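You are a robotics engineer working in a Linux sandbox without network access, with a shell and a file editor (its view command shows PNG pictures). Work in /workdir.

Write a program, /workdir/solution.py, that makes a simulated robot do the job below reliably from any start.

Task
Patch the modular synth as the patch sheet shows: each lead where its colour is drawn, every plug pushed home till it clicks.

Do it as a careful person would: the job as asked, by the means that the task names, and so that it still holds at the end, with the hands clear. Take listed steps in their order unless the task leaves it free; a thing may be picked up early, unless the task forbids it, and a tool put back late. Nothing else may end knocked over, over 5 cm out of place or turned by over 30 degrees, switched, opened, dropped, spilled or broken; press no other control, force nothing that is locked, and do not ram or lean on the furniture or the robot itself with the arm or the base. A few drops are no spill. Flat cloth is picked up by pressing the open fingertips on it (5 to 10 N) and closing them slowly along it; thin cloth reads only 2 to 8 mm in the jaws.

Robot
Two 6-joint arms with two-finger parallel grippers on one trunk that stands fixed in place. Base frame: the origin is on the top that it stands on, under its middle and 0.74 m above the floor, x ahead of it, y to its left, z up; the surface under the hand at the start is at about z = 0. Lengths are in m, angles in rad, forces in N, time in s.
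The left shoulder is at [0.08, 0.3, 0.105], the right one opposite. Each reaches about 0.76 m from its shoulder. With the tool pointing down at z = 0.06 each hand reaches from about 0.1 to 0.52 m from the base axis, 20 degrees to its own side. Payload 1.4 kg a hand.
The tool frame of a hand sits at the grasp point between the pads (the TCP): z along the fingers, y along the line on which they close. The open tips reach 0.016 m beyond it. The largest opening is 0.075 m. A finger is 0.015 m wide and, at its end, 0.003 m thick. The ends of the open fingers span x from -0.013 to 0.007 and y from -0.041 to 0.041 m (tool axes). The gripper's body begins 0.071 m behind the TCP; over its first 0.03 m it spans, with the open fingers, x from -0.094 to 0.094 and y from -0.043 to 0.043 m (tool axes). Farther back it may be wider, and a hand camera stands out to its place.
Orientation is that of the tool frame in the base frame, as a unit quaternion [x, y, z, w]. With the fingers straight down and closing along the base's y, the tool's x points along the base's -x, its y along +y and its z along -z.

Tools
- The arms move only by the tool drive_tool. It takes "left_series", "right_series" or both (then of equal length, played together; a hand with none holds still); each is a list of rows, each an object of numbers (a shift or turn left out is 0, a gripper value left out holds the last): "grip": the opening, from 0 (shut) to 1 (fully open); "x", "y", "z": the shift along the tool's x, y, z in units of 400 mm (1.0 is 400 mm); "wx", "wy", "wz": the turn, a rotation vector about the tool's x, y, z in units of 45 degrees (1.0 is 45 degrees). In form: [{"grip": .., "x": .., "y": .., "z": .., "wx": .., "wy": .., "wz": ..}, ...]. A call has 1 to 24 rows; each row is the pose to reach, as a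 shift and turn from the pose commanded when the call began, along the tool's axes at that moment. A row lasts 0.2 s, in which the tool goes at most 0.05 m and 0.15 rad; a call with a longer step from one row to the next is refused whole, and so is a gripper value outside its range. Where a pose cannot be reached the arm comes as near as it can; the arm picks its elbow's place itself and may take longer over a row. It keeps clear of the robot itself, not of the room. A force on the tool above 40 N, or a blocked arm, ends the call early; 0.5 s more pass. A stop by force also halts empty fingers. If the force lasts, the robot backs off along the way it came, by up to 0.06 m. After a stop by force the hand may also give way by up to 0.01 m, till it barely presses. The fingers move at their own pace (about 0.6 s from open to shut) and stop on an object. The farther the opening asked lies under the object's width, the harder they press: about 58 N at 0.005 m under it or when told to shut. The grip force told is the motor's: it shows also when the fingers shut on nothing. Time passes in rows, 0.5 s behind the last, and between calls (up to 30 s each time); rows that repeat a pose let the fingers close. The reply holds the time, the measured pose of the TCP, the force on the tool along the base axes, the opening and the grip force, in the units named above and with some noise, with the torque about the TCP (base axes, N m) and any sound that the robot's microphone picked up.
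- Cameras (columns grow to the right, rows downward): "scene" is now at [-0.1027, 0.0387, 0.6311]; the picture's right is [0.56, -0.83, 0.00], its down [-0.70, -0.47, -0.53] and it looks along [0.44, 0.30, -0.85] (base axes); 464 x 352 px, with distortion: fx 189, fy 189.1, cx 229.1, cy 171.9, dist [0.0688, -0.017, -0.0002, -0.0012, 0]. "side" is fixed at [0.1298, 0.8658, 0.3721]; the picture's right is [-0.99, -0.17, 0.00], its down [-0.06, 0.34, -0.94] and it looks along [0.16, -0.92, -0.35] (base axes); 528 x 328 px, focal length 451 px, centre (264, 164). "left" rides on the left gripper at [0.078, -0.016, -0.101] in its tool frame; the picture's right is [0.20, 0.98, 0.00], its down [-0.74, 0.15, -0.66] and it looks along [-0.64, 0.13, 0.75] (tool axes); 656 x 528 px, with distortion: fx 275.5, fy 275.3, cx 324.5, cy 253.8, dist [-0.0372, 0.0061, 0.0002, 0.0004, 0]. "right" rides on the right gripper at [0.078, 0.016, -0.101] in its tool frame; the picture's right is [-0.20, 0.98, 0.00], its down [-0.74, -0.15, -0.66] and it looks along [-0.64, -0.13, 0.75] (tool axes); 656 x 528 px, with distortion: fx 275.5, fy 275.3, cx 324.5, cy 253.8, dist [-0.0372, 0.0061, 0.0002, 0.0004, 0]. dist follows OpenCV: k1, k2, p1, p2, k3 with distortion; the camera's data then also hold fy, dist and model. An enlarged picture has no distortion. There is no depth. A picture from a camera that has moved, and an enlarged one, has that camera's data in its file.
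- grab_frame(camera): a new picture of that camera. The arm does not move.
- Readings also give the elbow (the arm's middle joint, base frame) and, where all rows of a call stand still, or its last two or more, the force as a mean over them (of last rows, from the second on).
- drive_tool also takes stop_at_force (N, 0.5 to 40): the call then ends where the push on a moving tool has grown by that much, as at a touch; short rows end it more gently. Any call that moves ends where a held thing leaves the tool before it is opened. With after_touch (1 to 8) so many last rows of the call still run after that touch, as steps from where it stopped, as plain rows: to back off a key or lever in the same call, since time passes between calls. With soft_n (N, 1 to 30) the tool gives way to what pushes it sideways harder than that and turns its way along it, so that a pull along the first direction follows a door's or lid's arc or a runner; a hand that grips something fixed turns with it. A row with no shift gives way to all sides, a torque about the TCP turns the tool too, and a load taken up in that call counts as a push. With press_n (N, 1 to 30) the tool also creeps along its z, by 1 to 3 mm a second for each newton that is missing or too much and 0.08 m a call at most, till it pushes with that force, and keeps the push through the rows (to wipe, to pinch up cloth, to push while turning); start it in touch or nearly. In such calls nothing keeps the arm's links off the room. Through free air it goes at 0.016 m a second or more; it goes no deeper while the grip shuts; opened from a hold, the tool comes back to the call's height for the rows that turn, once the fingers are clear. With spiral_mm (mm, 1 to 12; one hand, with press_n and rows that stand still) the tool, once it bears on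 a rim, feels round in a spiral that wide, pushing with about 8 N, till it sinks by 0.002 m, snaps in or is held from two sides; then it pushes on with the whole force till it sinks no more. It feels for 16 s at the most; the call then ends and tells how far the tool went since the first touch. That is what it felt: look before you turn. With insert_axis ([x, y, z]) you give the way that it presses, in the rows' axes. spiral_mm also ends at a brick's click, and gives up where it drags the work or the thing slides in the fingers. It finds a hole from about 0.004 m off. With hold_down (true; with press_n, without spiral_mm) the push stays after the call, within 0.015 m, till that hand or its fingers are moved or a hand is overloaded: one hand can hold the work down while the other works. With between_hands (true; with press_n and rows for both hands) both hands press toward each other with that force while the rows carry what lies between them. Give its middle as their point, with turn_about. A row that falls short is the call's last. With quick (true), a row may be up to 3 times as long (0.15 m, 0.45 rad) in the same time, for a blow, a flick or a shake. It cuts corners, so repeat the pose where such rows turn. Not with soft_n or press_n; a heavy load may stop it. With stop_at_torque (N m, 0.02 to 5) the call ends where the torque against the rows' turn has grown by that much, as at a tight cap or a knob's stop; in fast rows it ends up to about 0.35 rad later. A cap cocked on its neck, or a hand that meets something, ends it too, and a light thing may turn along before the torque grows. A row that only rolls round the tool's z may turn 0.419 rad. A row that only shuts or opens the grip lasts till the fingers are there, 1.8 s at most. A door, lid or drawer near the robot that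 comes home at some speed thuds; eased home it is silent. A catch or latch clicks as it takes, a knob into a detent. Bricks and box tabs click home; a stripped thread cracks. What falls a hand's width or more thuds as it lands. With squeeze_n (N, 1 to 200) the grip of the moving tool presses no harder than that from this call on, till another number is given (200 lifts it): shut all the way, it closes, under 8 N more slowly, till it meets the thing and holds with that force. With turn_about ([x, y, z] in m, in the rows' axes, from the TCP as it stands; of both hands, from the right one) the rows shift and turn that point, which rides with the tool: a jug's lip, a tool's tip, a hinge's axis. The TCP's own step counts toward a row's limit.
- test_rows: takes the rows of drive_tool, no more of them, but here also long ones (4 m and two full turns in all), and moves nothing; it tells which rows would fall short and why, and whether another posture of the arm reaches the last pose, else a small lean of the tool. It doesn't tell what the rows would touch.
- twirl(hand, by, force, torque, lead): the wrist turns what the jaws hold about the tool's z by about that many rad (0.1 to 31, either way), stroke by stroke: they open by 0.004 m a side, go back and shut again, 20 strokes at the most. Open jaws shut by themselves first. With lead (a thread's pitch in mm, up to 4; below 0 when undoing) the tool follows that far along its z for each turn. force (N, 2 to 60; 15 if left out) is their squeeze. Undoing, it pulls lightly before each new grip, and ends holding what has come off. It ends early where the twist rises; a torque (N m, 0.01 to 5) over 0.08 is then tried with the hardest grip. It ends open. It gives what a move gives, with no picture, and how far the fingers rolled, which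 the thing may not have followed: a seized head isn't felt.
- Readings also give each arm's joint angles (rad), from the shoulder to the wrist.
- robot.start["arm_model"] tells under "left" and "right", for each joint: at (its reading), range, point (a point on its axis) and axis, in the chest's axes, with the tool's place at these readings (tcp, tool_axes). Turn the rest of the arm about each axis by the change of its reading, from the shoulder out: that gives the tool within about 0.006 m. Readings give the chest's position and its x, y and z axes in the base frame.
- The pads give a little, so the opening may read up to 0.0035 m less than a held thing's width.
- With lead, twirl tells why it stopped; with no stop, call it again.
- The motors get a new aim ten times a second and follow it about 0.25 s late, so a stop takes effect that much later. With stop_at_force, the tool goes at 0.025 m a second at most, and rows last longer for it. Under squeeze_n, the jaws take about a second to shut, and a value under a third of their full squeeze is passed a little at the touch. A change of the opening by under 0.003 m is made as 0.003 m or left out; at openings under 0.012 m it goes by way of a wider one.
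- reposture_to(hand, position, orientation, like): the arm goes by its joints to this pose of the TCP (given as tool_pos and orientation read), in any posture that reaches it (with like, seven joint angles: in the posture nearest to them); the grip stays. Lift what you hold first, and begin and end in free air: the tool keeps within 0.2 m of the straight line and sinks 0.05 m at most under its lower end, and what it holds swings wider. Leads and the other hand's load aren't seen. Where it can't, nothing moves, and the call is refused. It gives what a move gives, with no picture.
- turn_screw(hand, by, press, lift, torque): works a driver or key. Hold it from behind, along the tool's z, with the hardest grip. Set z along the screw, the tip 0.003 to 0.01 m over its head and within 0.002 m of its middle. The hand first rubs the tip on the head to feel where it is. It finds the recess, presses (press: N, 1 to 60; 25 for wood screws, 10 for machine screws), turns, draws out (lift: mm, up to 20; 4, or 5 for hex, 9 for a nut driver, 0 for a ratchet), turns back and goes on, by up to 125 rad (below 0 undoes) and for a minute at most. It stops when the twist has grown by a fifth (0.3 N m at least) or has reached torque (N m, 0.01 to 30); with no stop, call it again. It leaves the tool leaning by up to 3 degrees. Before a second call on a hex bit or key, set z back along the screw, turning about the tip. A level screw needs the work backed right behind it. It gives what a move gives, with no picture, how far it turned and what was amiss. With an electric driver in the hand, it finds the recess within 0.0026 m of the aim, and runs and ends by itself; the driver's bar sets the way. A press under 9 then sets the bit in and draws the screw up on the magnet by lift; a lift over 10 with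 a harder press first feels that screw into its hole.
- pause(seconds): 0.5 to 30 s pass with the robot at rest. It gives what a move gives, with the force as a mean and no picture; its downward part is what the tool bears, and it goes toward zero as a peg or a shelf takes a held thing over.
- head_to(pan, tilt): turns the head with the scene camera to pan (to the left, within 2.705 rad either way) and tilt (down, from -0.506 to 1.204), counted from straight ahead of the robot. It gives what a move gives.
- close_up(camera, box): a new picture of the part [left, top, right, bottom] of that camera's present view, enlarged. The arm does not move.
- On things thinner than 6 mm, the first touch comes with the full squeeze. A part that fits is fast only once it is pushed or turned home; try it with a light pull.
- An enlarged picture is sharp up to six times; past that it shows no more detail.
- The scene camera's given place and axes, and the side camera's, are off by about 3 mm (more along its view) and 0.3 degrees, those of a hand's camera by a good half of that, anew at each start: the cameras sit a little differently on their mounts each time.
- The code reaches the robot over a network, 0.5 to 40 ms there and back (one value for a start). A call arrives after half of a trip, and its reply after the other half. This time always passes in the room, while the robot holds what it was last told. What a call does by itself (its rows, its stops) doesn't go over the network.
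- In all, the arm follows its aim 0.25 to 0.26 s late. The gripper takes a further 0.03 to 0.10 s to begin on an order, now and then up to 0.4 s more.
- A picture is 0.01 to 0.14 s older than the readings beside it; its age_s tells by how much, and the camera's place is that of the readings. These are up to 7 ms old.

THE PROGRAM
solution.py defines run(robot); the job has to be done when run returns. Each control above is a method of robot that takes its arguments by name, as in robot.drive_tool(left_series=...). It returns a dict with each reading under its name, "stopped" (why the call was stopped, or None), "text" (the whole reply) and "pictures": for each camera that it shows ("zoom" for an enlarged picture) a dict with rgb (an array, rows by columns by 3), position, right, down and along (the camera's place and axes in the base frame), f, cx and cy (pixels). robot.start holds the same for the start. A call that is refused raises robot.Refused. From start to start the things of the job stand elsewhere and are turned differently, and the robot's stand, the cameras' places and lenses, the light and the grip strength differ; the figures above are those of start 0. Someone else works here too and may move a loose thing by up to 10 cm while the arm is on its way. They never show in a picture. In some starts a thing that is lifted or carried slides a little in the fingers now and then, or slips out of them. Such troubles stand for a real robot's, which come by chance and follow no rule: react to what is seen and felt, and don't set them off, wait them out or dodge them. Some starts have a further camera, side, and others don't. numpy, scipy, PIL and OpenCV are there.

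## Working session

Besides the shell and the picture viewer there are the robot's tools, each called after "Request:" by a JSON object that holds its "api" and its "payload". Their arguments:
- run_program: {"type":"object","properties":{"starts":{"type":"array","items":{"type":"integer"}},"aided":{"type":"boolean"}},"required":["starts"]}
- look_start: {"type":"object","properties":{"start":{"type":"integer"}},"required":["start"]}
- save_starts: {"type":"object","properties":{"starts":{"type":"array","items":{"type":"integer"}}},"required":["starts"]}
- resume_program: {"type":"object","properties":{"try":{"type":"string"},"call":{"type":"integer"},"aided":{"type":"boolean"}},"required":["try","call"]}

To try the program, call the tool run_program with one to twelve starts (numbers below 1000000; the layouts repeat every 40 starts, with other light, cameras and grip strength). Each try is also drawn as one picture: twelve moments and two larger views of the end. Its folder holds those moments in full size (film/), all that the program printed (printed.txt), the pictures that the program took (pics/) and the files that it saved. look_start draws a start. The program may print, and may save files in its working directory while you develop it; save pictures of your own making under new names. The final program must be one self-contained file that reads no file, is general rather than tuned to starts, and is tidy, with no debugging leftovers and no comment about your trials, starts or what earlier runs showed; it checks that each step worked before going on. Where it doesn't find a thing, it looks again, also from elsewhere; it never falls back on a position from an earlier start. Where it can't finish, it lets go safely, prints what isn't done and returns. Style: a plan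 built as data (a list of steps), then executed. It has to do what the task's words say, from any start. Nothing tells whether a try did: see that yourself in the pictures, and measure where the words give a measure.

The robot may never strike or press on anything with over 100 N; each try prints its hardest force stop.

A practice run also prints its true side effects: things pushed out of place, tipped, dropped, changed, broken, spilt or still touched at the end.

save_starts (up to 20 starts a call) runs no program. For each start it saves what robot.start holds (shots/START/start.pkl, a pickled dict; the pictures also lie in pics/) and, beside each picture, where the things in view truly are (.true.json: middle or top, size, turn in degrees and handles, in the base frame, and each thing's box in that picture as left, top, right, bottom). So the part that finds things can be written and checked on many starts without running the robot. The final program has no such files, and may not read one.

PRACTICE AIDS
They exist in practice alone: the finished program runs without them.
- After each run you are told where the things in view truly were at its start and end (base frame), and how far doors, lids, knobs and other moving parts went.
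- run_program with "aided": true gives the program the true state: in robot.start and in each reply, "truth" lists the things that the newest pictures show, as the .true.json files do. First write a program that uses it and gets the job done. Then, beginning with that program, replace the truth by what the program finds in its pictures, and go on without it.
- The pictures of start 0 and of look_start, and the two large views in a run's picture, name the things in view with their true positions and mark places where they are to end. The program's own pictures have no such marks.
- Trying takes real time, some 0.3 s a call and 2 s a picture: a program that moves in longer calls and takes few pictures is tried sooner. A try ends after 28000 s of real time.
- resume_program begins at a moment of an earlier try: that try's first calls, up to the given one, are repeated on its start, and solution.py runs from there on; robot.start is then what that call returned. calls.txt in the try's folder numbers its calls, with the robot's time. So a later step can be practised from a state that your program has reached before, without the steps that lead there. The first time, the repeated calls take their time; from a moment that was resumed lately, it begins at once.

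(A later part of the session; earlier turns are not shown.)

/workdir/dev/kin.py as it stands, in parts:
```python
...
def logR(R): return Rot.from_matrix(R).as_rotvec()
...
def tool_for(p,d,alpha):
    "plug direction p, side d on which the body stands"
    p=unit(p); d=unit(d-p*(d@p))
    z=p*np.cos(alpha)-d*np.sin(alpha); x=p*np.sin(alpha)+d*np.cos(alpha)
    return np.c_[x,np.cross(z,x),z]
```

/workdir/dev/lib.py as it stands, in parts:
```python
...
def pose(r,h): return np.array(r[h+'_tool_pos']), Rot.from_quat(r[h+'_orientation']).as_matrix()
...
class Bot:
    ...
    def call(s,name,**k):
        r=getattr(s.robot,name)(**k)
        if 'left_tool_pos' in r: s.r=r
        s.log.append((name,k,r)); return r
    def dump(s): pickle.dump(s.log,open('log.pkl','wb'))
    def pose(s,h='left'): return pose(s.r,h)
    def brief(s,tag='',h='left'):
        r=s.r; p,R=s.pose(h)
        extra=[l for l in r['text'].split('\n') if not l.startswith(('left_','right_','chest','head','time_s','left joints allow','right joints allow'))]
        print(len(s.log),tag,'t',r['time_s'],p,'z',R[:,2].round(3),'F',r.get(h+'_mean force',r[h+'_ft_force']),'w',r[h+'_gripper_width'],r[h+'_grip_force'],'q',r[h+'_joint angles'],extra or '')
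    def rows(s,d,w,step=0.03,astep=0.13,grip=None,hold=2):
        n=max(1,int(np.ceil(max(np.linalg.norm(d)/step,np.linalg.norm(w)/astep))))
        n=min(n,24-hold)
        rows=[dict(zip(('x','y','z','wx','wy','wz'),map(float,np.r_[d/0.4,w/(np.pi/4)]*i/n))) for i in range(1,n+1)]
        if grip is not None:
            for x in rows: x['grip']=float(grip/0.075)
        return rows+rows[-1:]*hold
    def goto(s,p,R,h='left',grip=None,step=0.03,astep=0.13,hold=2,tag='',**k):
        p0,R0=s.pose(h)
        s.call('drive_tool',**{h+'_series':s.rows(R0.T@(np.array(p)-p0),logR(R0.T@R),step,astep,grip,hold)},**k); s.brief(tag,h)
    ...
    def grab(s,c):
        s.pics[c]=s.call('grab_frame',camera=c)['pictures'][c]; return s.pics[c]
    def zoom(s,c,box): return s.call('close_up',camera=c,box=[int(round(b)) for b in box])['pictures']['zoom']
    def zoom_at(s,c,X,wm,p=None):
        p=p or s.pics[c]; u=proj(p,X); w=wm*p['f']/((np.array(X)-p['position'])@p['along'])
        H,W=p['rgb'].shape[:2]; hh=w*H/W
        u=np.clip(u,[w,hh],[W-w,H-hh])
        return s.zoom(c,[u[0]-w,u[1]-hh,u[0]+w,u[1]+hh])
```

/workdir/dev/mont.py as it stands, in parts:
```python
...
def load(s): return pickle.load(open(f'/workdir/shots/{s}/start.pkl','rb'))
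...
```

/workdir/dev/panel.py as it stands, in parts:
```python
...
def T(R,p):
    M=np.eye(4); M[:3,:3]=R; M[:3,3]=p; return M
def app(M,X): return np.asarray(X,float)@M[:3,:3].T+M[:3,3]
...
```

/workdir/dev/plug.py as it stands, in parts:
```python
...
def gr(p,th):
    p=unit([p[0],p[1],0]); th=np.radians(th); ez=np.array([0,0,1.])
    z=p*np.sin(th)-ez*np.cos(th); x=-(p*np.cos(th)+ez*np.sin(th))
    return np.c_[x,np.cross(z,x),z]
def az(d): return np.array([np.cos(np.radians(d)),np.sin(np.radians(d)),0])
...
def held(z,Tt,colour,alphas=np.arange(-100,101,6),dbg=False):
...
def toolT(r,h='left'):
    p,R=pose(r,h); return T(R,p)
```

View /workdir/start0/pics/000_scene.png

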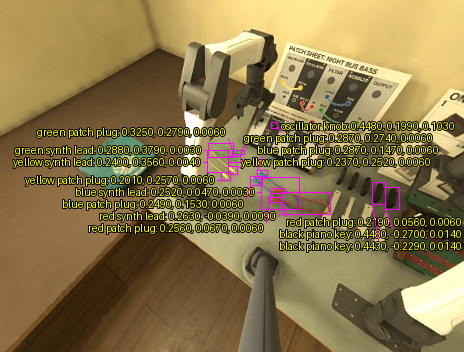

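View /workdir/start0/pics/000_side.png

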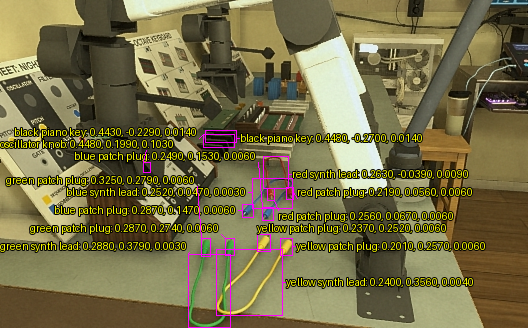

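```bash
cd /workdir; cat runs/008_start0/calls.txt; ls runs/008_start0 runs/008_start0/pics; cat runs/008_start0/printed.txt; cat runs/007_start0/printed.txt; cat shots/0/pics/*scene*.true.json | head -120
```

```text
1 1.6 s drive_tool
2 4.7 s drive_tool
3 6.8 s drive_tool
4 7.8 s drive_tool
5 8.9 s drive_tool
6 9.0 s grab_frame
7 9.0 s close_up
8 10.4 s drive_tool
9 11.7 s drive_tool
10 11.7 s grab_frame
11 11.7 s close_up
12 15.0 s drive_tool
13 15.0 s grab_frame
14 15.0 s close_up
15 16.7 s drive_tool
16 16.7 s grab_frame
17 16.8 s close_up
18 20.7 s drive_tool
19 23.0 s drive_tool
20 24.1 s drive_tool
21 25.2 s drive_tool
22 25.3 s close_up
23 26.9 s close_up
24 28.6 s drive_tool
25 28.6 s close_up
26 30.3 s close_up
27 32.4 s drive_tool
28 32.4 s close_up
29 33.9 s close_up
30 36.0 s drive_tool
31 36.0 s close_up
32 37.7 s close_up
33 39.8 s drive_tool
34 39.8 s close_up
35 41.5 s close_up
36 42.6 s drive_tool
37 42.6 s close_up
38 44.3 s close_up
runs/008_start0:
calls.txt
film
film.png
log.pkl
pics
printed.txt
solution.py

runs/008_start0/pics:
019_scene.json
019_scene.png
020_zoom.json
020_zoom.png
026_zoom.json
026_zoom.png
027_zoom.json
027_zoom.png
030_zoom.json
030_zoom.png
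031_zoom.json
031_zoom.png
033_zoom.json
033_zoom.png
034_zoom.json
034_zoom.png
037_zoom.json
037_zoom.png
038_zoom.json
038_zoom.png
041_zoom.json
041_zoom.png
042_zoom.json
042_zoom.png
044_zoom.json
044_zoom.png
045_zoom.json
045_zoom.png
held: fit 0.6 [np.float64(0.6), np.float64(0.59), np.float64(0.6)] alpha -51.1 yaw 0.0 shoulder [-11.1  -0.4  25.2] tip [-22.   -0.3  34. ]
3  t 20.7 [0.3221 0.2368 0.0784] z [ 0.027 -0.027 -0.999] F [-1.39, 1.12, -1.37] w 0.0104 23.5 q [0.391, -0.026, 0.0, 2.035, 1.096, 1.557, -1.511] 
4  t 23.0 [0.3173 0.2343 0.0694] z [ 0.204  0.659 -0.724] F [-1.14, 2.28, -0.2] w 0.0104 23.7 q [0.766, 0.337, 0.0, 2.0, 1.208, 2.234, -0.974] 
5  t 24.1 [0.3196 0.233  0.0597] z [ 0.203  0.668 -0.716] F [0.1, 0.35, 1.05] w 0.0104 23.6 q [0.768, 0.375, 0.0, 2.0, 1.183, 2.243, -0.969] 
6  t 25.2 [0.3187 0.2328 0.0438] z [ 0.215  0.666 -0.715] F [0.64, 0.3, 0.62] w 0.0104 23.6 q [0.773, 0.401, 0.0, 2.039, 1.112, 2.248, -0.967] 
held: fit 0.68 [np.float64(0.67), np.float64(0.56), np.float64(0.68)] alpha -32.9 yaw 3.2 shoulder [-9.4  2.1 35.2] tip [-17.    2.8  47. ]
9  t 28.6 [0.319  0.2332 0.0419] z [ 0.237  0.681 -0.692] F [0.8, 0.6, -1.2] w 0.0104 23.7 q [0.784, 0.415, 0.0, 2.051, 1.101, 2.278, -0.969] ["stopped in row 6 (left hand): the force on the tool changed by as much as was asked; the commanded pose now lies on the row's line, as far along as the tool got"]
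held: fit 0.73 [np.float64(0.41), np.float64(0.55), np.float64(0.73)] alpha -33.0 yaw 3.5 shoulder [-8.7  2.2 34.7] tip [-16.3   3.1  46.4]
12 vault t 32.4 [0.3179 0.234  0.0442] z [ 0.146  0.471 -0.87 ] F [1.23, -2.47, -0.37] w 0.0104 23.7 q [0.686, 0.23, 0.0, 2.087, 1.033, 2.046, -1.162] 
held: fit 0.71 [np.float64(0.71), np.float64(0.57), np.float64(0.68)] alpha -33.4 yaw 3.0 shoulder [-10.1   2.1  36.6] tip [-17.9   2.9  48.3]
15 vault t 36.0 [0.3185 0.2379 0.0459] z [ 0.059  0.207 -0.977] F [1.68, -1.63, 0.06] w 0.0104 24.1 q [0.529, 0.087, 0.0, 2.112, 0.998, 1.78, -1.36] 
held: fit 0.7 [np.float64(0.7), np.float64(0.56), np.float64(0.38)] alpha -33.2 yaw 3.2 shoulder [-9.   2.  35.4] tip [-16.6   2.8  47.1]
18 vault t 39.8 [0.3201 0.2406 0.0414] z [-0.037 -0.078 -0.996] F [0.89, -0.99, -0.91] w 0.0104 24.1 q [0.333, 0.038, 0.0, 2.112, 1.0, 1.484, -1.559] 
held: fit 0.63 [np.float64(0.57), np.float64(0.63), np.float64(0.41)] alpha -32.8 yaw 4.4 shoulder [-6.5  1.8 31.6] tip [-14.    2.9  43.3]
21  t 42.6 [0.3194 0.2413 0.069 ] z [-0.031 -0.084 -0.996] F [0.08, -0.33, -1.36] w 0.0104 23.7 q [0.333, -0.002, 0.0, 2.039, 1.107, 1.482, -1.56] 
held: fit 0.57 [np.float64(0.57), np.float64(0.57), np.float64(0.46)] alpha -34.1 yaw 4.1 shoulder [-6.8  1.7 31. ] tip [-14.6   2.7  42.6]
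1  t 1.6 [0.3493 0.2898 0.1452] z [ 0.012 -0.016 -1.   ] F [2.19, 0.26, 1.11] w 0.075 0.0 q [0.023, 0.227, 0.0, 1.491, 1.412, 1.555, 0.023] 
2  t 4.7 [0.3114 0.2848 0.0857] z [-0.042  0.009 -0.999] F [2.1, 0.17, 1.01] w 0.075 0.1 q [0.22, 0.03, 0.0, 1.957, 1.199, 1.569, -1.176] 
3  t 6.8 [0.3254 0.2903 0.0655] z [ 0.104 -0.593 -0.798] F [0.33, -0.41, 1.28] w 0.0306 0.0 q [-0.209, -0.01, 0.0, 2.103, 1.075, 0.927, -1.665] 
4  t 7.8 [0.3218 0.2896 0.0369] z [ 0.082 -0.61  -0.788] F [0.24, -0.67, 0.97] w 0.0306 0.1 q [-0.22, 0.047, 0.0, 2.171, 0.99, 0.911, -1.672] 
5  t 8.9 [0.3267 0.2904 0.0351] z [ 0.101 -0.606 -0.789] F [-0.07, -0.15, 1.21] w 0.0306 0.1 q [-0.22, 0.047, 0.0, 2.178, 0.958, 0.909, -1.67] 
[0.3241 0.2812 0.0006] 1.0 [ 0.1536 -0.9881 -0.0028]
8  t 10.4 [0.3228 0.2888 0.016 ] z [ 0.092 -0.61  -0.787] F [-0.33, 0.28, 0.93] w 0.0306 0.1 q [-0.218, 0.08, 0.0, 2.229, 0.887, 0.908, -1.653] 
9  t 11.7 [0.3242 0.2882 0.0142] z [ 0.097 -0.608 -0.788] F [-0.68, 4.92, 8.76] w 0.0306 0.1 q [-0.215, 0.086, 0.0, 2.231, 0.871, 0.908, -1.637] 
12  t 15.0 [0.3203 0.287  0.0138] z [ 0.089 -0.614 -0.784] F [-1.87, 4.24, 10.9] w 0.0104 23.5 q [-0.215, 0.086, 0.0, 2.234, 0.88, 0.904, -1.62] 
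15  t 16.7 [0.3191 0.2866 0.0407] z [ 0.081 -0.616 -0.784] F [-0.01, 0.37, -1.54] w 0.0104 23.6 q [-0.215, 0.038, 0.0, 2.164, 1.004, 0.904, -1.62] 
18  t 19.1 [0.2621 0.1978 0.0781] z [ 0.03  -0.021 -0.999] F [-1.51, 1.35, -1.06] w 0.0104 23.5 q [0.52, -0.031, 0.0, 2.039, 1.096, 1.567, -0.284] 
19  t 21.2 [0.2586 0.1922 0.0679] z [-0.201  0.543 -0.815] F [-2.5, 3.2, -0.6] w 0.0104 23.4 q [0.752, 0.494, 0.0, 1.712, 1.503, 1.834, -0.339] ['left hand out of reach, approached as far as the arm can: row 8 (row 8: joint 4 at its end (1 is at the shoulder); short by 0.002 m and 0.14 rad)']
{"time_s": 0.0, "things": [{"name": "yellow synth lead", "centre": [0.24, 0.356, 0.004], "corners": [[0.241, 0.274, 0.006], [0.266, 0.42, 0.005], [0.242, 0.426, 0.007], [0.205, 0.28, 0.005]], "top_z": 0.007, "box": [207, 150, 228, 172]}, {"name": "yellow patch plug", "centre": [0.201, 0.257, 0.006], "size": [0.012, 0.012, 0.05], "yaw": -11.0, "tilt": 90, "foot_top_z": [-0.001, 0.012], "box": [221, 172, 230, 180]}, {"name": "yellow patch plug", "centre": [0.237, 0.252, 0.006], "size": [0.012, 0.012, 0.05], "yaw": -9.0, "tilt": 90, "foot_top_z": [-0.001, 0.012], "box": [228, 166, 237, 174]}, {"name": "red synth lead", "centre": [0.263, -0.039, 0.009], "corners": [[0.268, -0.108, 0.019], [0.294, -0.098, 0.016], [0.263, 0.045, 0.006], [0.226, 0.034, 0.006]], "top_z": 0.02, "box": [282, 192, 330, 214]}, {"name": "red patch plug", "centre": [0.219, 0.056, 0.006], "size": [0.012, 0.012, 0.05], "yaw": -7.0, "tilt": 90, "foot_top_z": [0.0, 0.012], "box": [268, 197, 282, 202]}, {"name": "red patch plug", "centre": [0.256, 0.067, 0.006], "size": [0.012, 0.012, 0.05], "yaw": -173.0, "tilt": 90, "foot_top_z": [0.0, 0.012], "box": [270, 188, 284, 193]}, {"name": "blue synth lead", "centre": [0.252, 0.047,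 0.003], "corners": [[0.256, -0.018, 0.002], [0.283, 0.124, 0.006], [0.245, 0.13, 0.006], [0.227, -0.015, 0.002]], "top_z": 0.006, "box": [261, 177, 299, 209]}, {"name": "blue patch plug", "centre": [0.249, 0.153, 0.006], "size": [0.012, 0.012, 0.05], "yaw": 6.0, "tilt": 90, "foot_top_z": [0.0, 0.012], "box": [250, 176, 262, 185]}, {"name": "blue patch plug", "centre": [0.287, 0.147, 0.006], "size": [0.012, 0.012, 0.05], "yaw": 69.0, "tilt": 90, "foot_top_z": [0.0, 0.012], "box": [257, 170, 267, 178]}, {"name": "green synth lead", "centre": [0.288, 0.379, 0.003], "corners": [[0.283, 0.297, 0.006], [0.321, 0.302, 0.006], [0.292, 0.445, 0.002], [0.259, 0.439, 0.002]], "top_z": 0.006, "box": [208, 143, 233, 157]}, {"name": "green patch plug", "centre": [0.287, 0.274, 0.006], "size": [0.012, 0.012, 0.05], "yaw": -172.0, "tilt": 90, "foot_top_z": [0.0, 0.012], "box": [228, 156, 240, 162]}, {"name": "green patch plug", "centre": [0.325, 0.279, 0.006], "size": [0.012, 0.012, 0.05], "yaw": 15.0, "tilt": 90, "foot_top_z": [0.0, 0.012], "box": [232, 150, 244, 154]}, {"name": "sequencer knob", "centre": [0.446, 0.255, 0.103], "handles": [[0.445, 0.255, 0.104]], "moves": "turns", "axis": [0.71, 0.01, -0.71], "pivot": [0.451, 0.255, 0.098], "now": 141.3, "shut_open": [0.0, 270.0]}, {"name": "oscillator knob", "centre": [0.448, 0.199, 0.103], "handles": [[0.447, 0.199, 0.104]], "moves": "turns", "axis": [0.71, 0.01, -0.71], "pivot": [0.452, 0.199, 0.098], "now": 0.0, "shut_open": [0.0, 270.0], "box": [271, 122, 277, 128]}, {"name": "black piano key", "centre": [0.448, -0.27, 0.014], "size": [0.011, 0.082, 0.028], "yaw": -89.0, "tilt": 0, "foot_top_z": [0.0, 0.028], "box": [385, 187, 399, 209]}, {"name": "black piano key", "centre": [0.443, -0.229, 0.014], "size": [0.011, 0.082, 0.028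], "yaw": -90.0, "tilt": 0, "foot_top_z": [0.0, 0.028], "box": [372, 182, 385, 204]}]}
```

```bash
cd /workdir; cat > solution.py <<'EOF'
import sys; sys.path.insert(0,'/workdir/dev')
from plug import *
def run(robot):
    b=Bot(robot); K=Kin(robot.start,'left')
    b.goto([0.35,0.29,0.15],DOWN)
    R=tool_for([1,0,-1],[-1,0,-1],0)
    print(R)
    r=b.call('reposture_to',hand='left',position=[0.33,0.2,0.13],orientation=list(Rot.from_matrix(R).as_quat())); b.brief('repost')
    print(r['text'])
    qc=K.ik(np.array([0.33,0.2,0.13]),R)[0]
    q=lambda: np.array(b.r['left_joint angles'])[K.idx]
    print('qc',qc,'q',q(),'fk',K.fk(q())[0])
    out=[]
    for d in [0.02,0.02]+[-0.005]*14+[0.005]*14+[0,0,0,-0.06,0,0,0,0.1,0,-0.02,-0.02,-0.02]:
        p0,R0=K.fk(qc); qc=qc+d*np.array([1,1,1,2,2,2]); p1,R1=K.fk(qc)
        b.call('drive_tool',left_series=b.rows(R0.T@(p1-p0),logR(R0.T@R1),hold=1))
        print(d,((qc-q())*1000).round(1),(q()*1000).round(0),((p1-b.pose()[0])*1000).round(1),b.r['left_ft_force'])
    b.dump()
EOF
```

```text
(no output)
```

Request:
{"api": "run_program", "payload": {"starts": [0,1]}}

```text
start 0: the program ran to its end; ended at 41 s after 44 calls; force stops 0; side effects: none; picture: runs/010_start0/film.png
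truly, at the start (base frame, m): yellow synth lead middle [0.24, 0.356, 0.004]; yellow patch plug middle [0.201, 0.257, 0.006], turned -11.0 degrees; yellow patch plug middle [0.237, 0.252, 0.006], turned -9.0 degrees; red synth lead middle [0.263, -0.039, 0.009]; red patch plug middle [0.219, 0.056, 0.006], turned -7.0 degrees; red patch plug middle [0.256, 0.067, 0.006], turned -173.0 degrees; blue synth lead middle [0.252, 0.047, 0.003]; blue patch plug middle [0.249, 0.153, 0.006], turned 6.0 degrees; blue patch plug middle [0.287, 0.147, 0.006], turned 69.0 degrees; green synth lead middle [0.288, 0.379, 0.003]; green patch plug middle [0.287, 0.274, 0.006], turned -172.0 degrees; green patch plug middle [0.325, 0.279, 0.006], turned 15.0 degrees; sequencer knob middle [0.446, 0.255, 0.103], turned to 141.3 degrees (shut 0.0, open 270.0); oscillator knob middle [0.448, 0.199, 0.103], turned to 0.0 degrees (shut 0.0, open 270.0); black piano key middle [0.448, -0.27, 0.014], turned -89.0 degrees; black piano key middle [0.443, -0.229, 0.014], turned -90.0 degrees
truly, at the end (base frame, m): yellow synth lead middle [0.24, 0.356, 0.004]; yellow patch plug middle [0.201, 0.257, 0.006], turned -11.0 degrees; yellow patch plug middle [0.237, 0.252, 0.006], turned -9.0 degrees; red synth lead middle [0.263, -0.039, 0.009]; red patch plug middle [0.219, 0.056, 0.006], turned -7.0 degrees; red patch plug middle [0.256, 0.067, 0.006], turned -173.0 degrees; blue synth lead middle [0.252, 0.047, 0.003]; blue patch plug middle [0.249, 0.153, 0.006], turned 6.0 degrees; blue patch plug middle [0.287, 0.147, 0.006], turned 69.0 degrees; green synth lead middle [0.288, 0.379, 0.003]; green patch plug middle [0.287, 0.274, 0.006], turned -172.0 degrees; green patch plug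 middle [0.325, 0.279, 0.006], turned 15.0 degrees; black piano key middle [0.448, -0.27, 0.014], turned -89.0 degrees; black piano key middle [0.443, -0.229, 0.014], turned -90.0 degrees; oscillator knob middle [0.448, 0.199, 0.103], turned to 0.0 degrees (shut 0.0, open 270.0); sequencer knob middle [0.446, 0.255, 0.103], turned to 141.3 degrees (shut 0.0, open 270.0)
truly, parts that move: sequencer knob turns from 0 (shut) to 270 (open) degrees: 141.3 at the start, 141.3 to 141.3 on the way, 141.3 at the end; oscillator knob turns from 0 (shut) to 270 (open) degrees: 0 at the start, 0 to 0 on the way, 0 at the end; filter knob turns from 0 (shut) to 270 (open) degrees: 270 at the start, 270 to 270 on the way, 270 at the end
  1.  -0.9] [0.8, 0.2, 0.1]
0.005 [ 6.4  7.   4.8 15.  13.6 11.4] [ 487. -449. 2278.  545. 1892.  346.] [-3.7  1.5 -5.3] [0.3, 0.9, 0.6]
0.005 [ 9.4 12.   9.8 22.  16.6 11.4] [ 489. -449. 2278.  548. 1899.  356.] [-5.8  2.2 -9. ] [0.7, 1.6, 0.9]
0.005 [ 9.4 15.  14.8 23.  12.6 14.4] [ 494. -447. 2278.  557. 1913.  363.] [ -7.2   2.3 -12.3] [1.5, 0.5, 1.0]
0.005 [ 7.4 11.  19.8 21.  12.6 12.4] [ 501. -438. 2278.  569. 1923.  375.] [ -7.6   3.  -12.2] [-0.3, -0.9, 1.8]
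0.005 [12.4 14.  12.8 28.  20.6 17.4] [ 501. -436. 2290.  572. 1925.  380.] [ -7.6   3.1 -11.3] [-0.2, 0.8, 0.7]
0.005 [ 8.4 11.  17.8 22.  18.6 14.4] [ 510. -428. 2290.  588. 1937.  393.] [ -7.7   3.7 -11.3] [0.7, 1.0, -0.1]
0.005 [10.4  9.  19.8 23.  14.6 17.4] [ 513. -421. 2293.  597. 1951.  400.] [ -8.4   3.4 -10.8] [-0.7, 1.4, 0.8]
0.005 [10.4 14.  15.8 21.  13.6 12.4] [ 518. -421. 2302.  609. 1962.  415.] [ -7.5   3.2 -10.5] [-0.1, 0.3, 0.4]
0.005 [ 4.4 10.  20.8 22.   9.6  9.4] [ 529. -412. 2302.  618. 1976.  428.] [ -8.4   5.  -11.4] [0.9, 1.3, 0.9]
0.005 [ 4.4 13.  16.8 25.   7.6  9.4] [ 534. -410. 2311.  625. 1988.  438.] [ -8.1   4.9 -11.1] [0.6, 1.3, 1.2]
0 [ 4.4 13.  16.8 25.   7.6  7.4] [ 534. -410. 2311.  625. 1988.  440.] [ -8.    4.8 -11. ] [-0.3, 1.9, 0.4]
0 [ 2.4 13.  16.8 25.   7.6  7.4] [ 536. -410. 2311.  625. 1988.  440.] [ -7.9   4.8 -10.8] [0.5, -0.3, 0.9]
0 [ 2.4 13.  16.8 25.   7.6  7.4] [ 536. -410. 2311.  625. 1988.  440.] [ -7.8   4.8 -10.7] [-0.7, 1.8, 1.0]
-0.06 [-18.6  -8.  -18.2 -35.  -21.4 -23.6] [ 497. -449. 2286.  565. 1897.  351.] [10.  -2.3 14. ] [-0.3, -1.6, -1.2]
0 [-18.6  -8.  -18.2 -35.  -18.4 -19.6] [ 497. -449. 2286.  565. 1894.  347.] [10.  -2.  13.8] [-0.9, -0.2, -1.6]
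0 [-17.6  -8.  -17.2 -35.  -18.4 -19.6] [ 496. -449. 2285.  565. 1894.  347.] [ 9.9 -2.  13.6] [-2.0, -0.8, -0.6]
0 [-17.6  -8.  -17.2 -35.  -18.4 -19.6] [ 496. -449. 2285.  565. 1894.  347.] [ 9.6 -1.9 13. ] [-0.5, -1.1, -1.0]
0.1 [ 4.4 15.  14.8 20.  10.6 14.4] [ 574. -372. 2353.  710. 2065.  513.] [-7.3  4.8 -8.2] [0.9, 0.8, 1.4]
0 [ 4.4 15.  14.8 20.   9.6 10.4] [ 574. -372. 2353.  710. 2066.  517.] [-7.3  4.6 -8.2] [1.2, 1.4, 0.5]
-0.02 [ -8.6  -5.   -5.2 -20.  -11.4 -13.6] [ 567. -372. 2353.  710. 2047.  501.] [ 4.8 -2.3  3.7] [0.5, -1.3, -0.3]
-0.02 [ -9.6 -13.  -19.2 -32.  -15.4 -15.6] [ 548. -384. 2347.  682. 2011.  463.] [10.4 -6.  12.3] [-0.8, -1.3, -1.4]
-0.02 [-10.6 -14.  -22.2 -27.  -14.4 -13.6] [ 529. -403. 2330.  637. 1970.  421.] [ 9.8 -4.7 13.5] [-0.1, -1.0, -1.5]

start 1: the program ran to its end; ended at 43 s after 44 calls; force stops 0; side effects: none; picture: runs/010_start1/film.png
truly, at the start (base frame, m): yellow synth lead middle [0.227, 0.384, 0.003]; yellow patch plug middle [0.218, 0.278, 0.006], turned 167.0 degrees; yellow patch plug middle [0.256, 0.282, 0.006], turned 47.0 degrees; red synth lead middle [0.25, -0.011, 0.025]; red patch plug middle [0.205, 0.061, 0.006], turned 13.0 degrees; red patch plug middle [0.243, 0.065, 0.006], turned 10.0 degrees; blue synth lead middle [0.29, 0.039, 0.003]; blue patch plug middle [0.295, 0.144, 0.006], turned 166.0 degrees; blue patch plug middle [0.332, 0.136, 0.006], turned 166.0 degrees; green synth lead middle [0.311, 0.364, 0.003]; green patch plug middle [0.292, 0.261, 0.006], turned 84.0 degrees; green patch plug middle [0.33, 0.261, 0.006], turned 167.0 degrees; sequencer knob middle [0.454, 0.274, 0.103], turned to 135.0 degrees (shut 0.0, open 270.0); oscillator knob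 middle [0.45, 0.218, 0.103], turned to 0.0 degrees (shut 0.0, open 270.0); black piano key middle [0.448, -0.27, 0.014], turned -89.0 degrees; black piano key middle [0.443, -0.229, 0.014], turned -90.0 degrees
truly, at the end (base frame, m): yellow synth lead middle [0.227, 0.384, 0.003]; yellow patch plug middle [0.218, 0.278, 0.006], turned 167.0 degrees; yellow patch plug middle [0.256, 0.282, 0.006], turned 47.0 degrees; red synth lead middle [0.25, -0.011, 0.025]; red patch plug middle [0.205, 0.061, 0.006], turned 13.0 degrees; red patch plug middle [0.243, 0.065, 0.006], turned 10.0 degrees; blue synth lead middle [0.29, 0.039, 0.003]; blue patch plug middle [0.295, 0.144, 0.006], turned 166.0 degrees; blue patch plug middle [0.332, 0.136, 0.006], turned 166.0 degrees; green synth lead middle [0.311, 0.364, 0.003]; green patch plug middle [0.292, 0.261, 0.006], turned 84.0 degrees; green patch plug middle [0.33, 0.261, 0.006], turned 167.0 degrees; black piano key middle [0.448, -0.27, 0.014], turned -89.0 degrees; black piano key middle [0.443, -0.229, 0.014], turned -90.0 degrees; oscillator knob middle [0.45, 0.218, 0.103], turned to 0.0 degrees (shut 0.0, open 270.0); filter knob middle [0.447, 0.162, 0.103], turned to 270.0 degrees (shut 0.0, open 270.0)
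truly, parts that move: sequencer knob turns from 0 (shut) to 270 (open) degrees: 135 at the start, 135 to 135 on the way, 135 at the end; oscillator knob turns from 0 (shut) to 270 (open) degrees: 0 at the start, 0 to 0 on the way, 0 at the end; filter knob turns from 0 (shut) to 270 (open) degrees: 270 at the start, 270 to 270 on the way, 270 at the end
276.  532. 1885.  335.] [-3.3  1.8 -3. ] [-0.3, 0.3, 0.0]
0.005 [ 9.4  4.6  4.6 15.8 16.2 14.1] [ 485. -447. 2278.  545. 1890.  344.] [-3.9  1.7 -5.3] [-0.4, 0.6, -1.1]
0.005 [ 9.4  9.6  9.6 15.8 17.2 15.1] [ 490. -447. 2278.  555. 1899.  353.] [-4.4  2.2 -7.6] [0.0, 0.3, 0.2]
0.005 [ 7.4 12.6 14.6 18.8 15.2 13.1] [ 497. -445. 2278.  562. 1911.  365.] [ -5.7   3.4 -10.7] [0.3, 1.4, 0.5]
0.005 [ 8.4 12.6 19.6 18.8 18.2 18.1] [ 501. -440. 2278.  572. 1918.  370.] [ -6.7   3.7 -12.5] [0.4, 1.4, 1.2]
0.005 [10.4  6.6 17.6 14.8 17.2 14.1] [ 504. -429. 2285.  586. 1929.  384.] [-6.   2.9 -9.6] [0.4, 1.2, 0.8]
0.005 [ 8.4 11.6 19.6 13.8 15.2 15.1] [ 511. -429. 2288.  597. 1941.  393.] [ -6.1   2.9 -10.9] [0.0, 1.4, 0.8]
0.005 [ 4.4 15.6 17.6 16.8  9.2 13.1] [ 520. -428. 2295.  604. 1957.  405.] [ -6.3   3.5 -11.9] [-0.3, 0.8, 1.4]
0.005 [ 9.4 14.6 11.6 21.8 16.2 16.1] [ 520. -422. 2306.  609. 1960.  412.] [-6.3  3.5 -9.7] [0.7, 0.4, 0.5]
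0.005 [12.4 12.6 16.6 13.8 21.2 16.1] [ 522. -415. 2306.  627. 1965.  422.] [-6.1  3.1 -9.7] [-0.3, 0.0, 0.2]
0.005 [10.4 16.6 13.6 18.8 20.2 15.1] [ 529. -414. 2314.  632. 1976.  433.] [-6.4  3.7 -9.9] [-0.3, 1.8, 1.7]
0 [10.4 16.6 13.6 18.8 20.2 15.1] [ 529. -414. 2314.  632. 1976.  433.] [-6.3  3.6 -9.8] [0.6, 0.8, 1.5]
0 [10.4 16.6 13.6 18.8 20.2 15.1] [ 529. -414. 2314.  632. 1976.  433.] [-6.2  3.6 -9.6] [1.7, 0.8, 0.2]
0 [10.4 16.6 13.6 18.8 20.2 15.1] [ 529. -414. 2314.  632. 1976.  433.] [-6.1  3.6 -9.5] [0.0, 1.2, 0.4]
-0.06 [ -3.6  -8.4 -13.4 -28.2 -13.8 -11.9] [ 483. -449. 2281.  559. 1890.  340.] [ 6.8 -4.2 11.3] [-0.4, -0.4, -1.3]
0 [ -3.6  -8.4 -13.4 -28.2 -10.8  -8.9] [ 483. -449. 2281.  559. 1887.  337.] [ 6.8 -3.9 11.2] [0.1, 0.0, -0.7]
0 [ -2.6  -8.4 -13.4 -28.2 -10.8  -8.9] [ 482. -449. 2281.  559. 1887.  337.] [ 6.7 -3.9 11. ] [0.3, -0.6, -0.7]
0 [ -2.6  -8.4 -11.4 -28.2 -10.8  -8.9] [ 482. -449. 2279.  559. 1887.  337.] [ 6.6 -3.9 10.8] [-0.3, 0.1, -0.9]
0.1 [10.4 12.6  9.6 23.8 20.2 18.1] [ 569. -370. 2358.  707. 2056.  510.] [-6.6  4.8 -6.3] [-0.3, 0.1, 0.4]
0 [10.4 12.6  9.6 23.8 18.2 13.1] [ 569. -370. 2358.  707. 2058.  515.] [-6.5  4.6 -6.2] [0.5, 1.7, 0.6]
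-0.02 [ -4.6  -5.4  -8.4 -14.2 -17.8 -14.9] [ 564. -372. 2356.  705. 2054.  503.] [ 3.9 -4.2  4.7] [0.1, -0.9, -0.2]
-0.02 [ -5.6 -18.4 -14.4 -24.2 -15.8 -12.9] [ 545. -379. 2342.  675. 2012.  461.] [ 7.3 -5.3 10.7] [-1.1, -1.7, -1.5]
-0.02 [ -2.6 -17.4 -15.4 -24.2 -13.8  -8.9] [ 522. -400. 2323.  635. 1970.  417.] [ 7.6 -5.4 12.1] [0.0, 0.2, -1.2]
```

```bash
cd /workdir; cat runs/010_start0/printed.txt | cut -c1-330 | head -75
```

```text
1  t 1.3 [0.3588 0.2899 0.1469] z [ 0.022 -0.016 -1.   ] F [2.11, 0.27, 1.14] w 0.075 0.0 q [0.021, 0.257, 0.0, 1.443, 1.421, 1.555, 0.023] 
[[-0.7071  0.      0.7071]
 [ 0.      1.      0.    ]
 [-0.7071  0.     -0.7071]]
2 repost t 2.6 [0.3208 0.2026 0.1253] z [ 0.656 -0.003 -0.755] F [2.1, -0.5, 0.7] w 0.075 0.0 q [0.49, -0.421, 0.0, 2.262, 0.644, 1.883, 0.342] 
time_s: 2.6
left_tool_pos: [0.3208, 0.2026, 0.1253]
left_orientation: [0.02, 0.936, 0.006, 0.35]
left_ft_force: [2.1, -0.5, 0.7]
left_ft_torque: [0.0, 0.1, 0.01]
left_gripper_width: 0.075
left_grip_force: 0.0
left_joint angles: [0.49, -0.421, 0.0, 2.262, 0.644, 1.883, 0.342]
left_elbow: [-0.017, 0.3411, 0.3462]
right_tool_pos: [0.399, -0.2929, 0.1225]
right_orientation: [0.004, 1.0, 0.01, -0.005]
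right_ft_force: [0.0, -0.2, -0.3]
right_ft_torque: [0.03, 0.01, -0.01]
right_gripper_width: 0.075
right_grip_force: 0.1
right_joint angles: [0.01, 0.447, 0.0, 1.288, 1.417, 1.552, 0.016]
right_elbow: [0.1941, -0.299, 0.3429]
chest position: [-0.0001, -0.0, 0.1051]
chest axes: [[1.0, 0.0, 0.0], [0.0, 1.0, 0.0], [0.0, 0.0, 1.0]]
head pan, tilt: [0.593, 1.009]
qc [ 0.4984 -0.437   2.2878  0.57    1.9156  0.3674] q [ 0.49  -0.421  2.262  0.644  1.883  0.342] fk [0.3207 0.2028 0.1257]
0.02 [10.4  5.  21.8  8.  16.6 20.4] [ 508. -422. 2286.  602. 1939.  387.] [-5.9  1.9 -9. ] [1.5, 0.7, 1.1]
0.02 [13.4 15.  18.8 22.  18.6 18.4] [ 525. -412. 2309.  628. 1977.  429.] [ -8.5   3.2 -11.4] [1.2, 0.3, 1.7]
-0.005 [ 8.4 10.  11.8 12.   6.6  8.4] [ 525. -412. 2311.  628. 1979.  429.] [-5.3  1.5 -7.8] [0.6, 0.3, 0.7]
-0.005 [ 3.4  5.   8.8  0.  -1.4 -1.6] [ 525. -412. 2309.  630. 1977.  429.] [-2.5 -0.1 -4.2] [-0.6, 0.1, 0.3]
-0.005 [ -1.6   2.    1.8  -8.  -11.4 -11.6] [ 525. -414. 2311.  628. 1977.  429.] [ 0.2 -1.4 -0.7] [-0.1, 0.0, -0.4]
-0.005 [ -1.6  -3.   -3.2 -18.   -7.4  -7.6] [ 520. -414. 2311.  628. 1963.  415.] [ 3.5 -2.5  3.5] [-1.4, -0.6, -0.9]
-0.005 [ -6.6  -8.   -6.2 -28.  -11.4 -10.6] [ 520. -414. 2309.  628. 1957.  408.] [ 6.4 -3.4  7.8] [-0.2, -0.9, -1.3]
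-0.005 [ -6.6 -13.  -11.2 -31.   -8.4 -10.6] [ 515. -414. 2309.  621. 1944.  398.] [ 7.7 -3.8 10.9] [0.6, -0.7, -0.5]
-0.005 [ -2.6 -15.  -16.2 -26.   -8.4  -6.6] [ 506. -417. 2309.  606. 1934.  384.] [ 7.3 -4.8 12.5] [-0.1, -0.4, -0.5]
-0.005 [ -4.6 -16.  -21.2 -29.   -9.4  -7.6] [ 503. -421. 2309.  599. 1925.  375.] [ 8.7 -4.7 15.2] [-0.8, -1.1, -0.9]
-0.005 [ -9.6 -18.  -26.2 -23.  -14.4  -9.6] [ 503. -424. 2309.  583. 1920.  367.] [ 8.7 -4.2 16.6] [-0.3, -0.7, -1.6]
-0.005 [ -8.6 -16.  -26.2 -26.  -15.4  -8.6] [ 497. -431. 2304.  576. 1911.  356.] [ 9.2 -4.4 16.9] [0.8, 0.1, -0.4]
-0.005 [-10.6 -16.  -26.2 -24.  -16.4 -11.6] [ 494. -436. 2299.  564. 1902.  349.] [ 9.  -3.5 17.2] [-0.2, -0.5, -2.1]
-0.005 [-11.6 -17.  -24.2 -27.  -18.4 -11.6] [ 490. -440. 2292.  557. 1894.  339.] [ 8.9 -3.4 17.2] [-0.6, -1.1, -0.9]
-0.005 [ -9.6 -15.  -22.2 -33.  -15.4 -10.6] [ 483. -447. 2285.  553. 1881.  328.] [ 8.8 -3.7 16.5] [-0.4, -0.9, -1.6]
-0.005 [ -9.6 -17.  -20.2 -33.  -15.4 -11.6] [ 478. -450. 2278.  543. 1871.  319.] [ 8.6 -3.4 17.4] [0.3, -0.3, -0.9]
0.005 [ -4.6 -12.  -15.2 -23.   -7.4  -1.6] [ 478. -450. 2278.  543. 1873.  319.] [ 6.  -2.5 12.6] [0.2, -0.6, 0.0]
0.005 [ -1.6  -8.  -10.2 -13.    2.6   6.4] [ 480. -449. 2278.  543. 1873.  321.] [ 3.7 -1.3  8.1] [-0.3, 0.3, 0.0]
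0.005 [ 1.4 -3.  -5.2 -3.  11.6 12.4] [ 482. -449. 2278.  543. 1874.  325.] [1.4 0.2 3.5] [0.4, 0.0, 0.6]
0.005 [ 5.4  2.  -0.2  7.  14.6 10.4] [ 483. -449. 2278.  543. 1881.  337.] [-1.3  1.  -0.9] [0.8, 0.2, 0.1]
0.005 [ 6.4  7.   4.8 15.  13.6 11.4] [ 487. -449. 2278.  545. 1892.  346.] [-3.7  1.5 -5.3] [0.3, 0.9, 0.6]
0.005 [ 9.4 12.   9.8 22.  16.6 11.4] [ 489. -449. 2278.  548. 1899.  356.] [-5.8  2.2 -9. ] [0.7, 1.6, 0.9]
0.005 [ 9.4 15.  14.8 23.  12.6 14.4] [ 494. -447. 2278.  557. 1913.  363.] [ -7.2   2.3 -12.3] [1.5, 0.5, 1.0]
0.005 [ 7.4 11.  19.8 21.  12.6 12.4] [ 501. -438. 2278.  569. 1923.  375.] [ -7.6   3.  -12.2] [-0.3, -0.9, 1.8]
0.005 [12.4 14.  12.8 28.  20.6 17.4] [ 501. -436. 2290.  572. 1925.  380.] [ -7.6   3.1 -11.3] [-0.2, 0.8, 0.7]
0.005 [ 8.4 11.  17.8 22.  18.6 14.4] [ 510. -428. 2290.  588. 1937.  393.] [ -7.7   3.7 -11.3] [0.7, 1.0, -0.1]
0.005 [10.4  9.  19.8 23.  14.6 17.4] [ 513. -421. 2293.  597. 1951.  400.] [ -8.4   3.4 -10.8] [-0.7, 1.4, 0.8]
0.005 [10.4 14.  15.8 21.  13.6 12.4] [ 518. -421. 2302.  609. 1962.  415.] [ -7.5   3.2 -10.5] [-0.1, 0.3, 0.4]
0.005 [ 4.4 10.  20.8 22.   9.6  9.4] [ 529. -412. 2302.  618. 1976.  428.] [ -8.4   5.  -11.4] [0.9, 1.3, 0.9]
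0.005 [ 4.4 13.  16.8 25.   7.6  9.4] [ 534. -410. 2311.  625. 1988.  438.] [ -8.1   4.9 -11.1] [0.6, 1.3, 1.2]
0 [ 4.4 13.  16.8 25.   7.6  7.4] [ 534. -410. 2311.  625. 1988.  440.] [ -8.    4.8 -11. ] [-0.3, 1.9, 0.4]
0 [ 2.4 13.  16.8 25.   7.6  7.4] [ 536. -410. 2311.  625. 1988.  440.] [ -7.9   4.8 -10.8] [0.5, -0.3, 0.9]
0 [ 2.4 13.  16.8 25.   7.6  7.4] [ 536. -410. 2311.  625. 1988.  440.] [ -7.8   4.8 -10.7] [-0.7, 1.8, 1.0]
-0.06 [-18.6  -8.  -18.2 -35.  -21.4 -23.6] [ 497. -449. 2286.  565. 1897.  351.] [10.  -2.3 14. ] [-0.3, -1.6, -1.2]
0 [-18.6  -8.  -18.2 -35.  -18.4 -19.6] [ 497. -449. 2286.  565. 1894.  347.] [10.  -2.  13.8] [-0.9, -0.2, -1.6]
0 [-17.6  -8.  -17.2 -35.  -18.4 -19.6] [ 496. -449. 2285.  565. 1894.  347.] [ 9.9 -2.  13.6] [-2.0, -0.8, -0.6]
0 [-17.6  -8.  -17.2 -35.  -18.4 -19.6] [ 496. -449. 2285.  565. 1894.  347.] [ 9.6 -1.9 13. ] [-0.5, -1.1, -1.0]
0.1 [ 4.4 15.  14.8 20.  10.6 14.4] [ 574. -372. 2353.  710. 2065.  513.] [-7.3  4.8 -8.2] [0.9, 0.8, 1.4]
0 [ 4.4 15.  14.8 20.   9.6 10.4] [ 574. -372. 2353.  710. 2066.  517.] [-7.3  4.6 -8.2] [1.2, 1.4, 0.5]
-0.02 [ -8.6  -5.   -5.2 -20.  -11.4 -13.6] [ 567. -372. 2353.  710. 2047.  501.] [ 4.8 -2.3  3.7] [0.5, -1.3, -0.3]
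-0.02 [ -9.6 -13.  -19.2 -32.  -15.4 -15.6] [ 548. -384. 2347.  682. 2011.  463.] [10.4 -6.  12.3] [-0.8, -1.3, -1.4]
-0.02 [-10.6 -14.  -22.2 -27.  -14.4 -13.6] [ 529. -403. 2330.  637. 1970.  421.] [ 9.8 -4.7 13.5] [-0.1, -1.0, -1.5]
```

```bash
cd /workdir; cat > dev/arm.py <<'EOF'
from plug import *
inv=np.linalg.inv
def between(A,B,t,pivot=np.zeros(3)):
    R=A[:3,:3]@rv(logR(A[:3,:3].T@B[:3,:3])*t)
    return T(R,app(A,pivot)*(1-t)+app(B,pivot)*t-R@pivot)
def gap(A,B): return np.linalg.norm(A[:3,3]-B[:3,3]),np.linalg.norm(logR(A[:3,:3].T@B[:3,:3]))
BAND=np.array([8.,12,16,23,14,13])*1e-3
SAG=np.array([0.,-1,-3,-3,0,0])*1e-3
class Arm:
    def __init__(s,bot,start,hand='left'):
        s.b=bot; s.h=hand; s.K=Kin(start,hand); s.aim=s.q()+SAG; s.known=False
    def pose(s): return toolT(s.b.r,s.h)
    def q(s):
        M=s.pose(); return s.K.ik(M[:3,3],M[:3,:3],np.array(s.b.r[s.h+'_joint angles'])[s.K.idx])[0]
    def fk(s,q):
        p,R=s.K.fk(q); return T(R,p)
    def send(s,aims,grip=None,hold=1,tag='',**k):
        A=s.fk(s.aim); Ai=inv(A); rows=[]; last=A
        for q in aims:
            B=s.fk(q); d,a=gap(last,B); n=int(max(d/0.045,a/0.13))+1
            for i in range(1,n+1):
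                D=Ai@between(last,B,i/n); r=dict(zip(('x','y','z','wx','wy','wz'),map(float,np.r_[D[:3,3]/0.4,logR(D[:3,:3])/(np.pi/4)])))
                if grip is not None: r['grip']=float(grip/0.075)
                rows.append(r)
            last=B
        rows+=rows[-1:]*hold
        r=s.b.call('drive_tool',**{s.h+'_series':rows},**k); s.aim=aims[-1]
        if r['stopped'] or 'press_n' in k: s.known=False; s.aim=s.q()+SAG
        return r
    def move(s,B,pivot=np.zeros(3),step=0.02,astep=0.09,tag='',free=True,**k):
        A=s.pose(); d,a=gap(A,B); n=min(18,int(max(d/step,a/astep))+1)
        q=s.q(); u=np.clip(s.aim-q-SAG,-BAND,BAND); aims=[]
        for i in range(1,n+1):
            M=between(A,B,i/n,pivot); q1=s.K.ik(M[:3,3],M[:3,:3],q)[0]
            u=np.clip(u+10*(q1-q),-BAND,BAND); q=q1; aims.append(q+u+SAG)
        r=s.send(aims,**k)
        if free and not s.known:
            s.aim=s.q()+SAG+u; s.known=bool((abs(u)>0.9*BAND)[1:4].all())
        E=s.pose(); print('   err',((E[:3,3]-B[:3,3])*1000).round(1),(logR(E[:3,:3]@B[:3,:3].T)*1000).round(0),'u',((s.aim-s.q())*1000).round(0),end=' '); s.b.brief(tag,s.h)
        return r
    def shift(s,d,**k): return s.move(T(np.eye(3),d)@s.pose(),**k)
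def at(R,p,pivot=G): return T(R,np.array(p)-R@pivot)
EOF
cat > solution.py <<'EOF'
import sys; sys.path.insert(0,'/workdir/dev')
from arm import *
from mont import load
def run(robot):
    b=Bot(robot); st=load(0); a=Arm(b,st)
    def look(side=True):
        z=b.zoom('left',[250,135,400,256]); H=held(z,toolT(b.r),'green')
        if side: b.zoom_at('scene',b.pose()[0]+[0,0,0.0],0.1,b.pics['scene'])
        return H
    b.grab('scene'); p=az(-108)
    a.shift([0,0,0.03]); 
    g=app(a.pose(),G); g[2]=0.04
    a.move(at(gr(p,-44),g)); 
    for k in range(8):
        g[2]-=0.003
        a.move(at(gr(p,-44),g),hold=3)
        if b.r['left_mean force'][2]>5: break
    look()
    for th in (-30,-15,0,10):
        a.move(at(gr(p,th),g),pivot=G,astep=0.04,free=False,hold=3); look()
    a.shift([0,0,0.03]); look()
    b.dump()
EOF
```

```text
(no output)
```

Request:
{"api": "resume_program", "payload": {"try": "runs/008_start0", "call": 21}}

```text
start 0: the program ran to its end; ended at 53 s after 25 calls; force stops 0; side effects: modular green lead b is still touched; picture: runs/011_start0/film.png
truly, at the start (base frame, m): yellow synth lead middle [0.24, 0.356, 0.004]; yellow patch plug middle [0.201, 0.257, 0.006], turned -11.0 degrees; yellow patch plug middle [0.237, 0.252, 0.006], turned -9.0 degrees; red synth lead middle [0.263, -0.039, 0.009]; red patch plug middle [0.219, 0.056, 0.006], turned -7.0 degrees; red patch plug middle [0.256, 0.067, 0.006], turned -173.0 degrees; blue synth lead middle [0.252, 0.047, 0.003]; blue patch plug middle [0.249, 0.153, 0.006], turned 6.0 degrees; blue patch plug middle [0.287, 0.147, 0.006], turned 69.0 degrees; green synth lead middle [0.288, 0.379, 0.003]; green patch plug middle [0.287, 0.274, 0.006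], turned -172.0 degrees; green patch plug middle [0.325, 0.279, 0.006], turned 15.0 degrees; sequencer knob middle [0.446, 0.255, 0.103], turned to 141.3 degrees (shut 0.0, open 270.0); oscillator knob middle [0.448, 0.199, 0.103], turned to 0.0 degrees (shut 0.0, open 270.0); black piano key middle [0.448, -0.27, 0.014], turned -89.0 degrees; black piano key middle [0.443, -0.229, 0.014], turned -90.0 degrees
truly, at the end (base frame, m): yellow synth lead middle [0.287, 0.329, 0.003]; yellow patch plug middle [0.202, 0.267, 0.006], turned 136.0 degrees; yellow patch plug middle [0.228, 0.242, 0.006], turned 129.0 degrees; red synth lead middle [0.263, -0.039, 0.009]; red patch plug middle [0.219, 0.056, 0.006], turned -7.0 degrees; red patch plug middle [0.256, 0.067, 0.006], turned -173.0 degrees; blue synth lead middle [0.252, 0.047, 0.003]; blue patch plug middle [0.249, 0.153, 0.006], turned 6.0 degrees; blue patch plug middle [0.287, 0.147, 0.006], turned 69.0 degrees; green synth lead middle [0.337, 0.323, 0.025]; green patch plug middle [0.273, 0.234, 0.006], turned 159.0 degrees; green patch plug middle [0.317, 0.235, 0.056], turned -131.0 degrees; black piano key middle [0.448, -0.27, 0.014], turned -89.0 degrees; sequencer knob middle [0.446, 0.255, 0.103], turned to 141.3 degrees (shut 0.0, open 270.0); black piano key middle [0.443, -0.229, 0.014], turned -90.0 degrees; oscillator knob middle [0.448, 0.199, 0.103], turned to 0.0 degrees (shut 0.0, open 270.0)
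truly, parts that move: sequencer knob turns from 0 (shut) to 270 (open) degrees: 141.3 at the start, 141.3 to 141.3 on the way, 141.3 at the end; oscillator knob turns from 0 (shut) to 270 (open) degrees: 0 at the start, 0 to 0 on the way, 0 at the end
  0.657 -0.72 ] F [-0.17, -0.78, 2.1] w 0.0104 23.6 q [0.775, 0.389, 0.0, 2.058, 1.089, 2.248, -0.965] 
   err [0.1 0.5 6.7] [ -5. -12.  -0.] u [ -8.  34.  13. -39. -18. -15.] 7  t 32.5 [0.3177 0.2332 0.0419] z [ 0.223  0.657 -0.72 ] F [-0.35, -1.12, 4.15] w 0.0104 23.8 q [0.775, 0.389, 0.0, 2.058, 1.087, 2.248, -0.965] 
   err [0.2 0.7 9.5] [ -2. -16.  -5.] u [ -9.  43.  12. -44. -24. -14.] 8  t 33.8 [0.3178 0.2334 0.0417] z [ 0.23   0.658 -0.717] F [-0.8, -1.65, 5.41] w 0.0104 23.7 q [0.777, 0.391, 0.0, 2.061, 1.084, 2.253, -0.965] 
held: fit 0.62 [np.float64(0.54), np.float64(0.62), np.float64(0.35)] alpha -33.4 yaw 2.8 shoulder [-9.8  1.8 35.7] tip [-17.5   2.5  47.4]
   err [-0.1  2.9  5.8] [ 35. -23. -10.] u [-19.  -5.   6. -37. -54. -25.] 11  t 37.8 [0.3181 0.2376 0.0402] z [ 0.179  0.504 -0.845] F [1.38, -1.83, 1.31] w 0.0104 23.4 q [0.696, 0.243, 0.0, 2.119, 0.997, 2.096, -1.136] 
held: fit 0.62 [np.float64(0.61), np.float64(0.62), np.float64(0.3)] alpha -33.4 yaw 2.9 shoulder [-9.2  2.  35.7] tip [-16.9   2.7  47.4]
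   err [-0.  -1.6  1.2] [  3. -16.  -7.] u [-20.  -4.   5. -17. -25. -18.] 14  t 42.0 [0.319  0.2356 0.0373] z [ 0.097  0.248 -0.964] F [1.65, -2.0, 0.19] w 0.0104 23.7 q [0.565, 0.106, 0.0, 2.147, 0.942, 1.834, -1.316] 
held: fit 0.6 [np.float64(0.6), np.float64(0.56), np.float64(0.43)] alpha -51.5 yaw 0.0 shoulder [-12.3  -0.5  25.3] tip [-23.3  -0.5  34. ]
   err [-1.7 -0.5  0.3] [ 6. -8. -4.] u [-18.  -3. -30.  26. -23. -19.] 17  t 46.0 [0.3183 0.2396 0.0373] z [ 0.008  0.006 -1.   ] F [-0.49, -0.63, -1.77] w 0.0104 23.9 q [0.401, 0.033, 0.0, 2.149, 0.955, 1.578, -1.487] 
held: fit 0.61 [np.float64(0.61), np.float64(0.54), np.float64(0.5)] alpha -51.4 yaw 0.0 shoulder [-12.4  -0.3  25.5] tip [-23.3  -0.3  34.2]
   err [-0.6 -1.3  2.4] [  3. -17.  -5.] u [-18.  30. -29.  27. -21. -18.] 20  t 49.5 [0.32   0.2408 0.0396] z [-0.038 -0.162 -0.986] F [-1.82, -0.09, -0.92] w 0.0104 23.4 q [0.283, 0.017, 0.0, 2.135, 0.981, 1.405, -1.609] 
held: fit 0.55 [np.float64(0.55), np.float64(0.51), np.float64(0.47)] alpha -51.2 yaw -0.1 shoulder [-11.6  -0.5  25.6] tip [-22.5  -0.6  34.4]
   err [ 0.  -1.   0.7] [ -3. -17.  -6.] u [-13.   3. -32.  35. -16. -12.] 23  t 52.0 [0.32   0.2398 0.0703] z [-0.022 -0.165 -0.986] F [-0.7, 0.4, -2.0] w 0.0104 24.0 q [0.286, -0.031, 0.0, 2.056, 1.091, 1.405, -1.611] 
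held: fit 0.59 [np.float64(0.59), np.float64(0.37), np.float64(0.43)] alpha -51.3 yaw -0.1 shoulder [-11.7  -0.3  25.4] tip [-22.6  -0.3  34.2]
```

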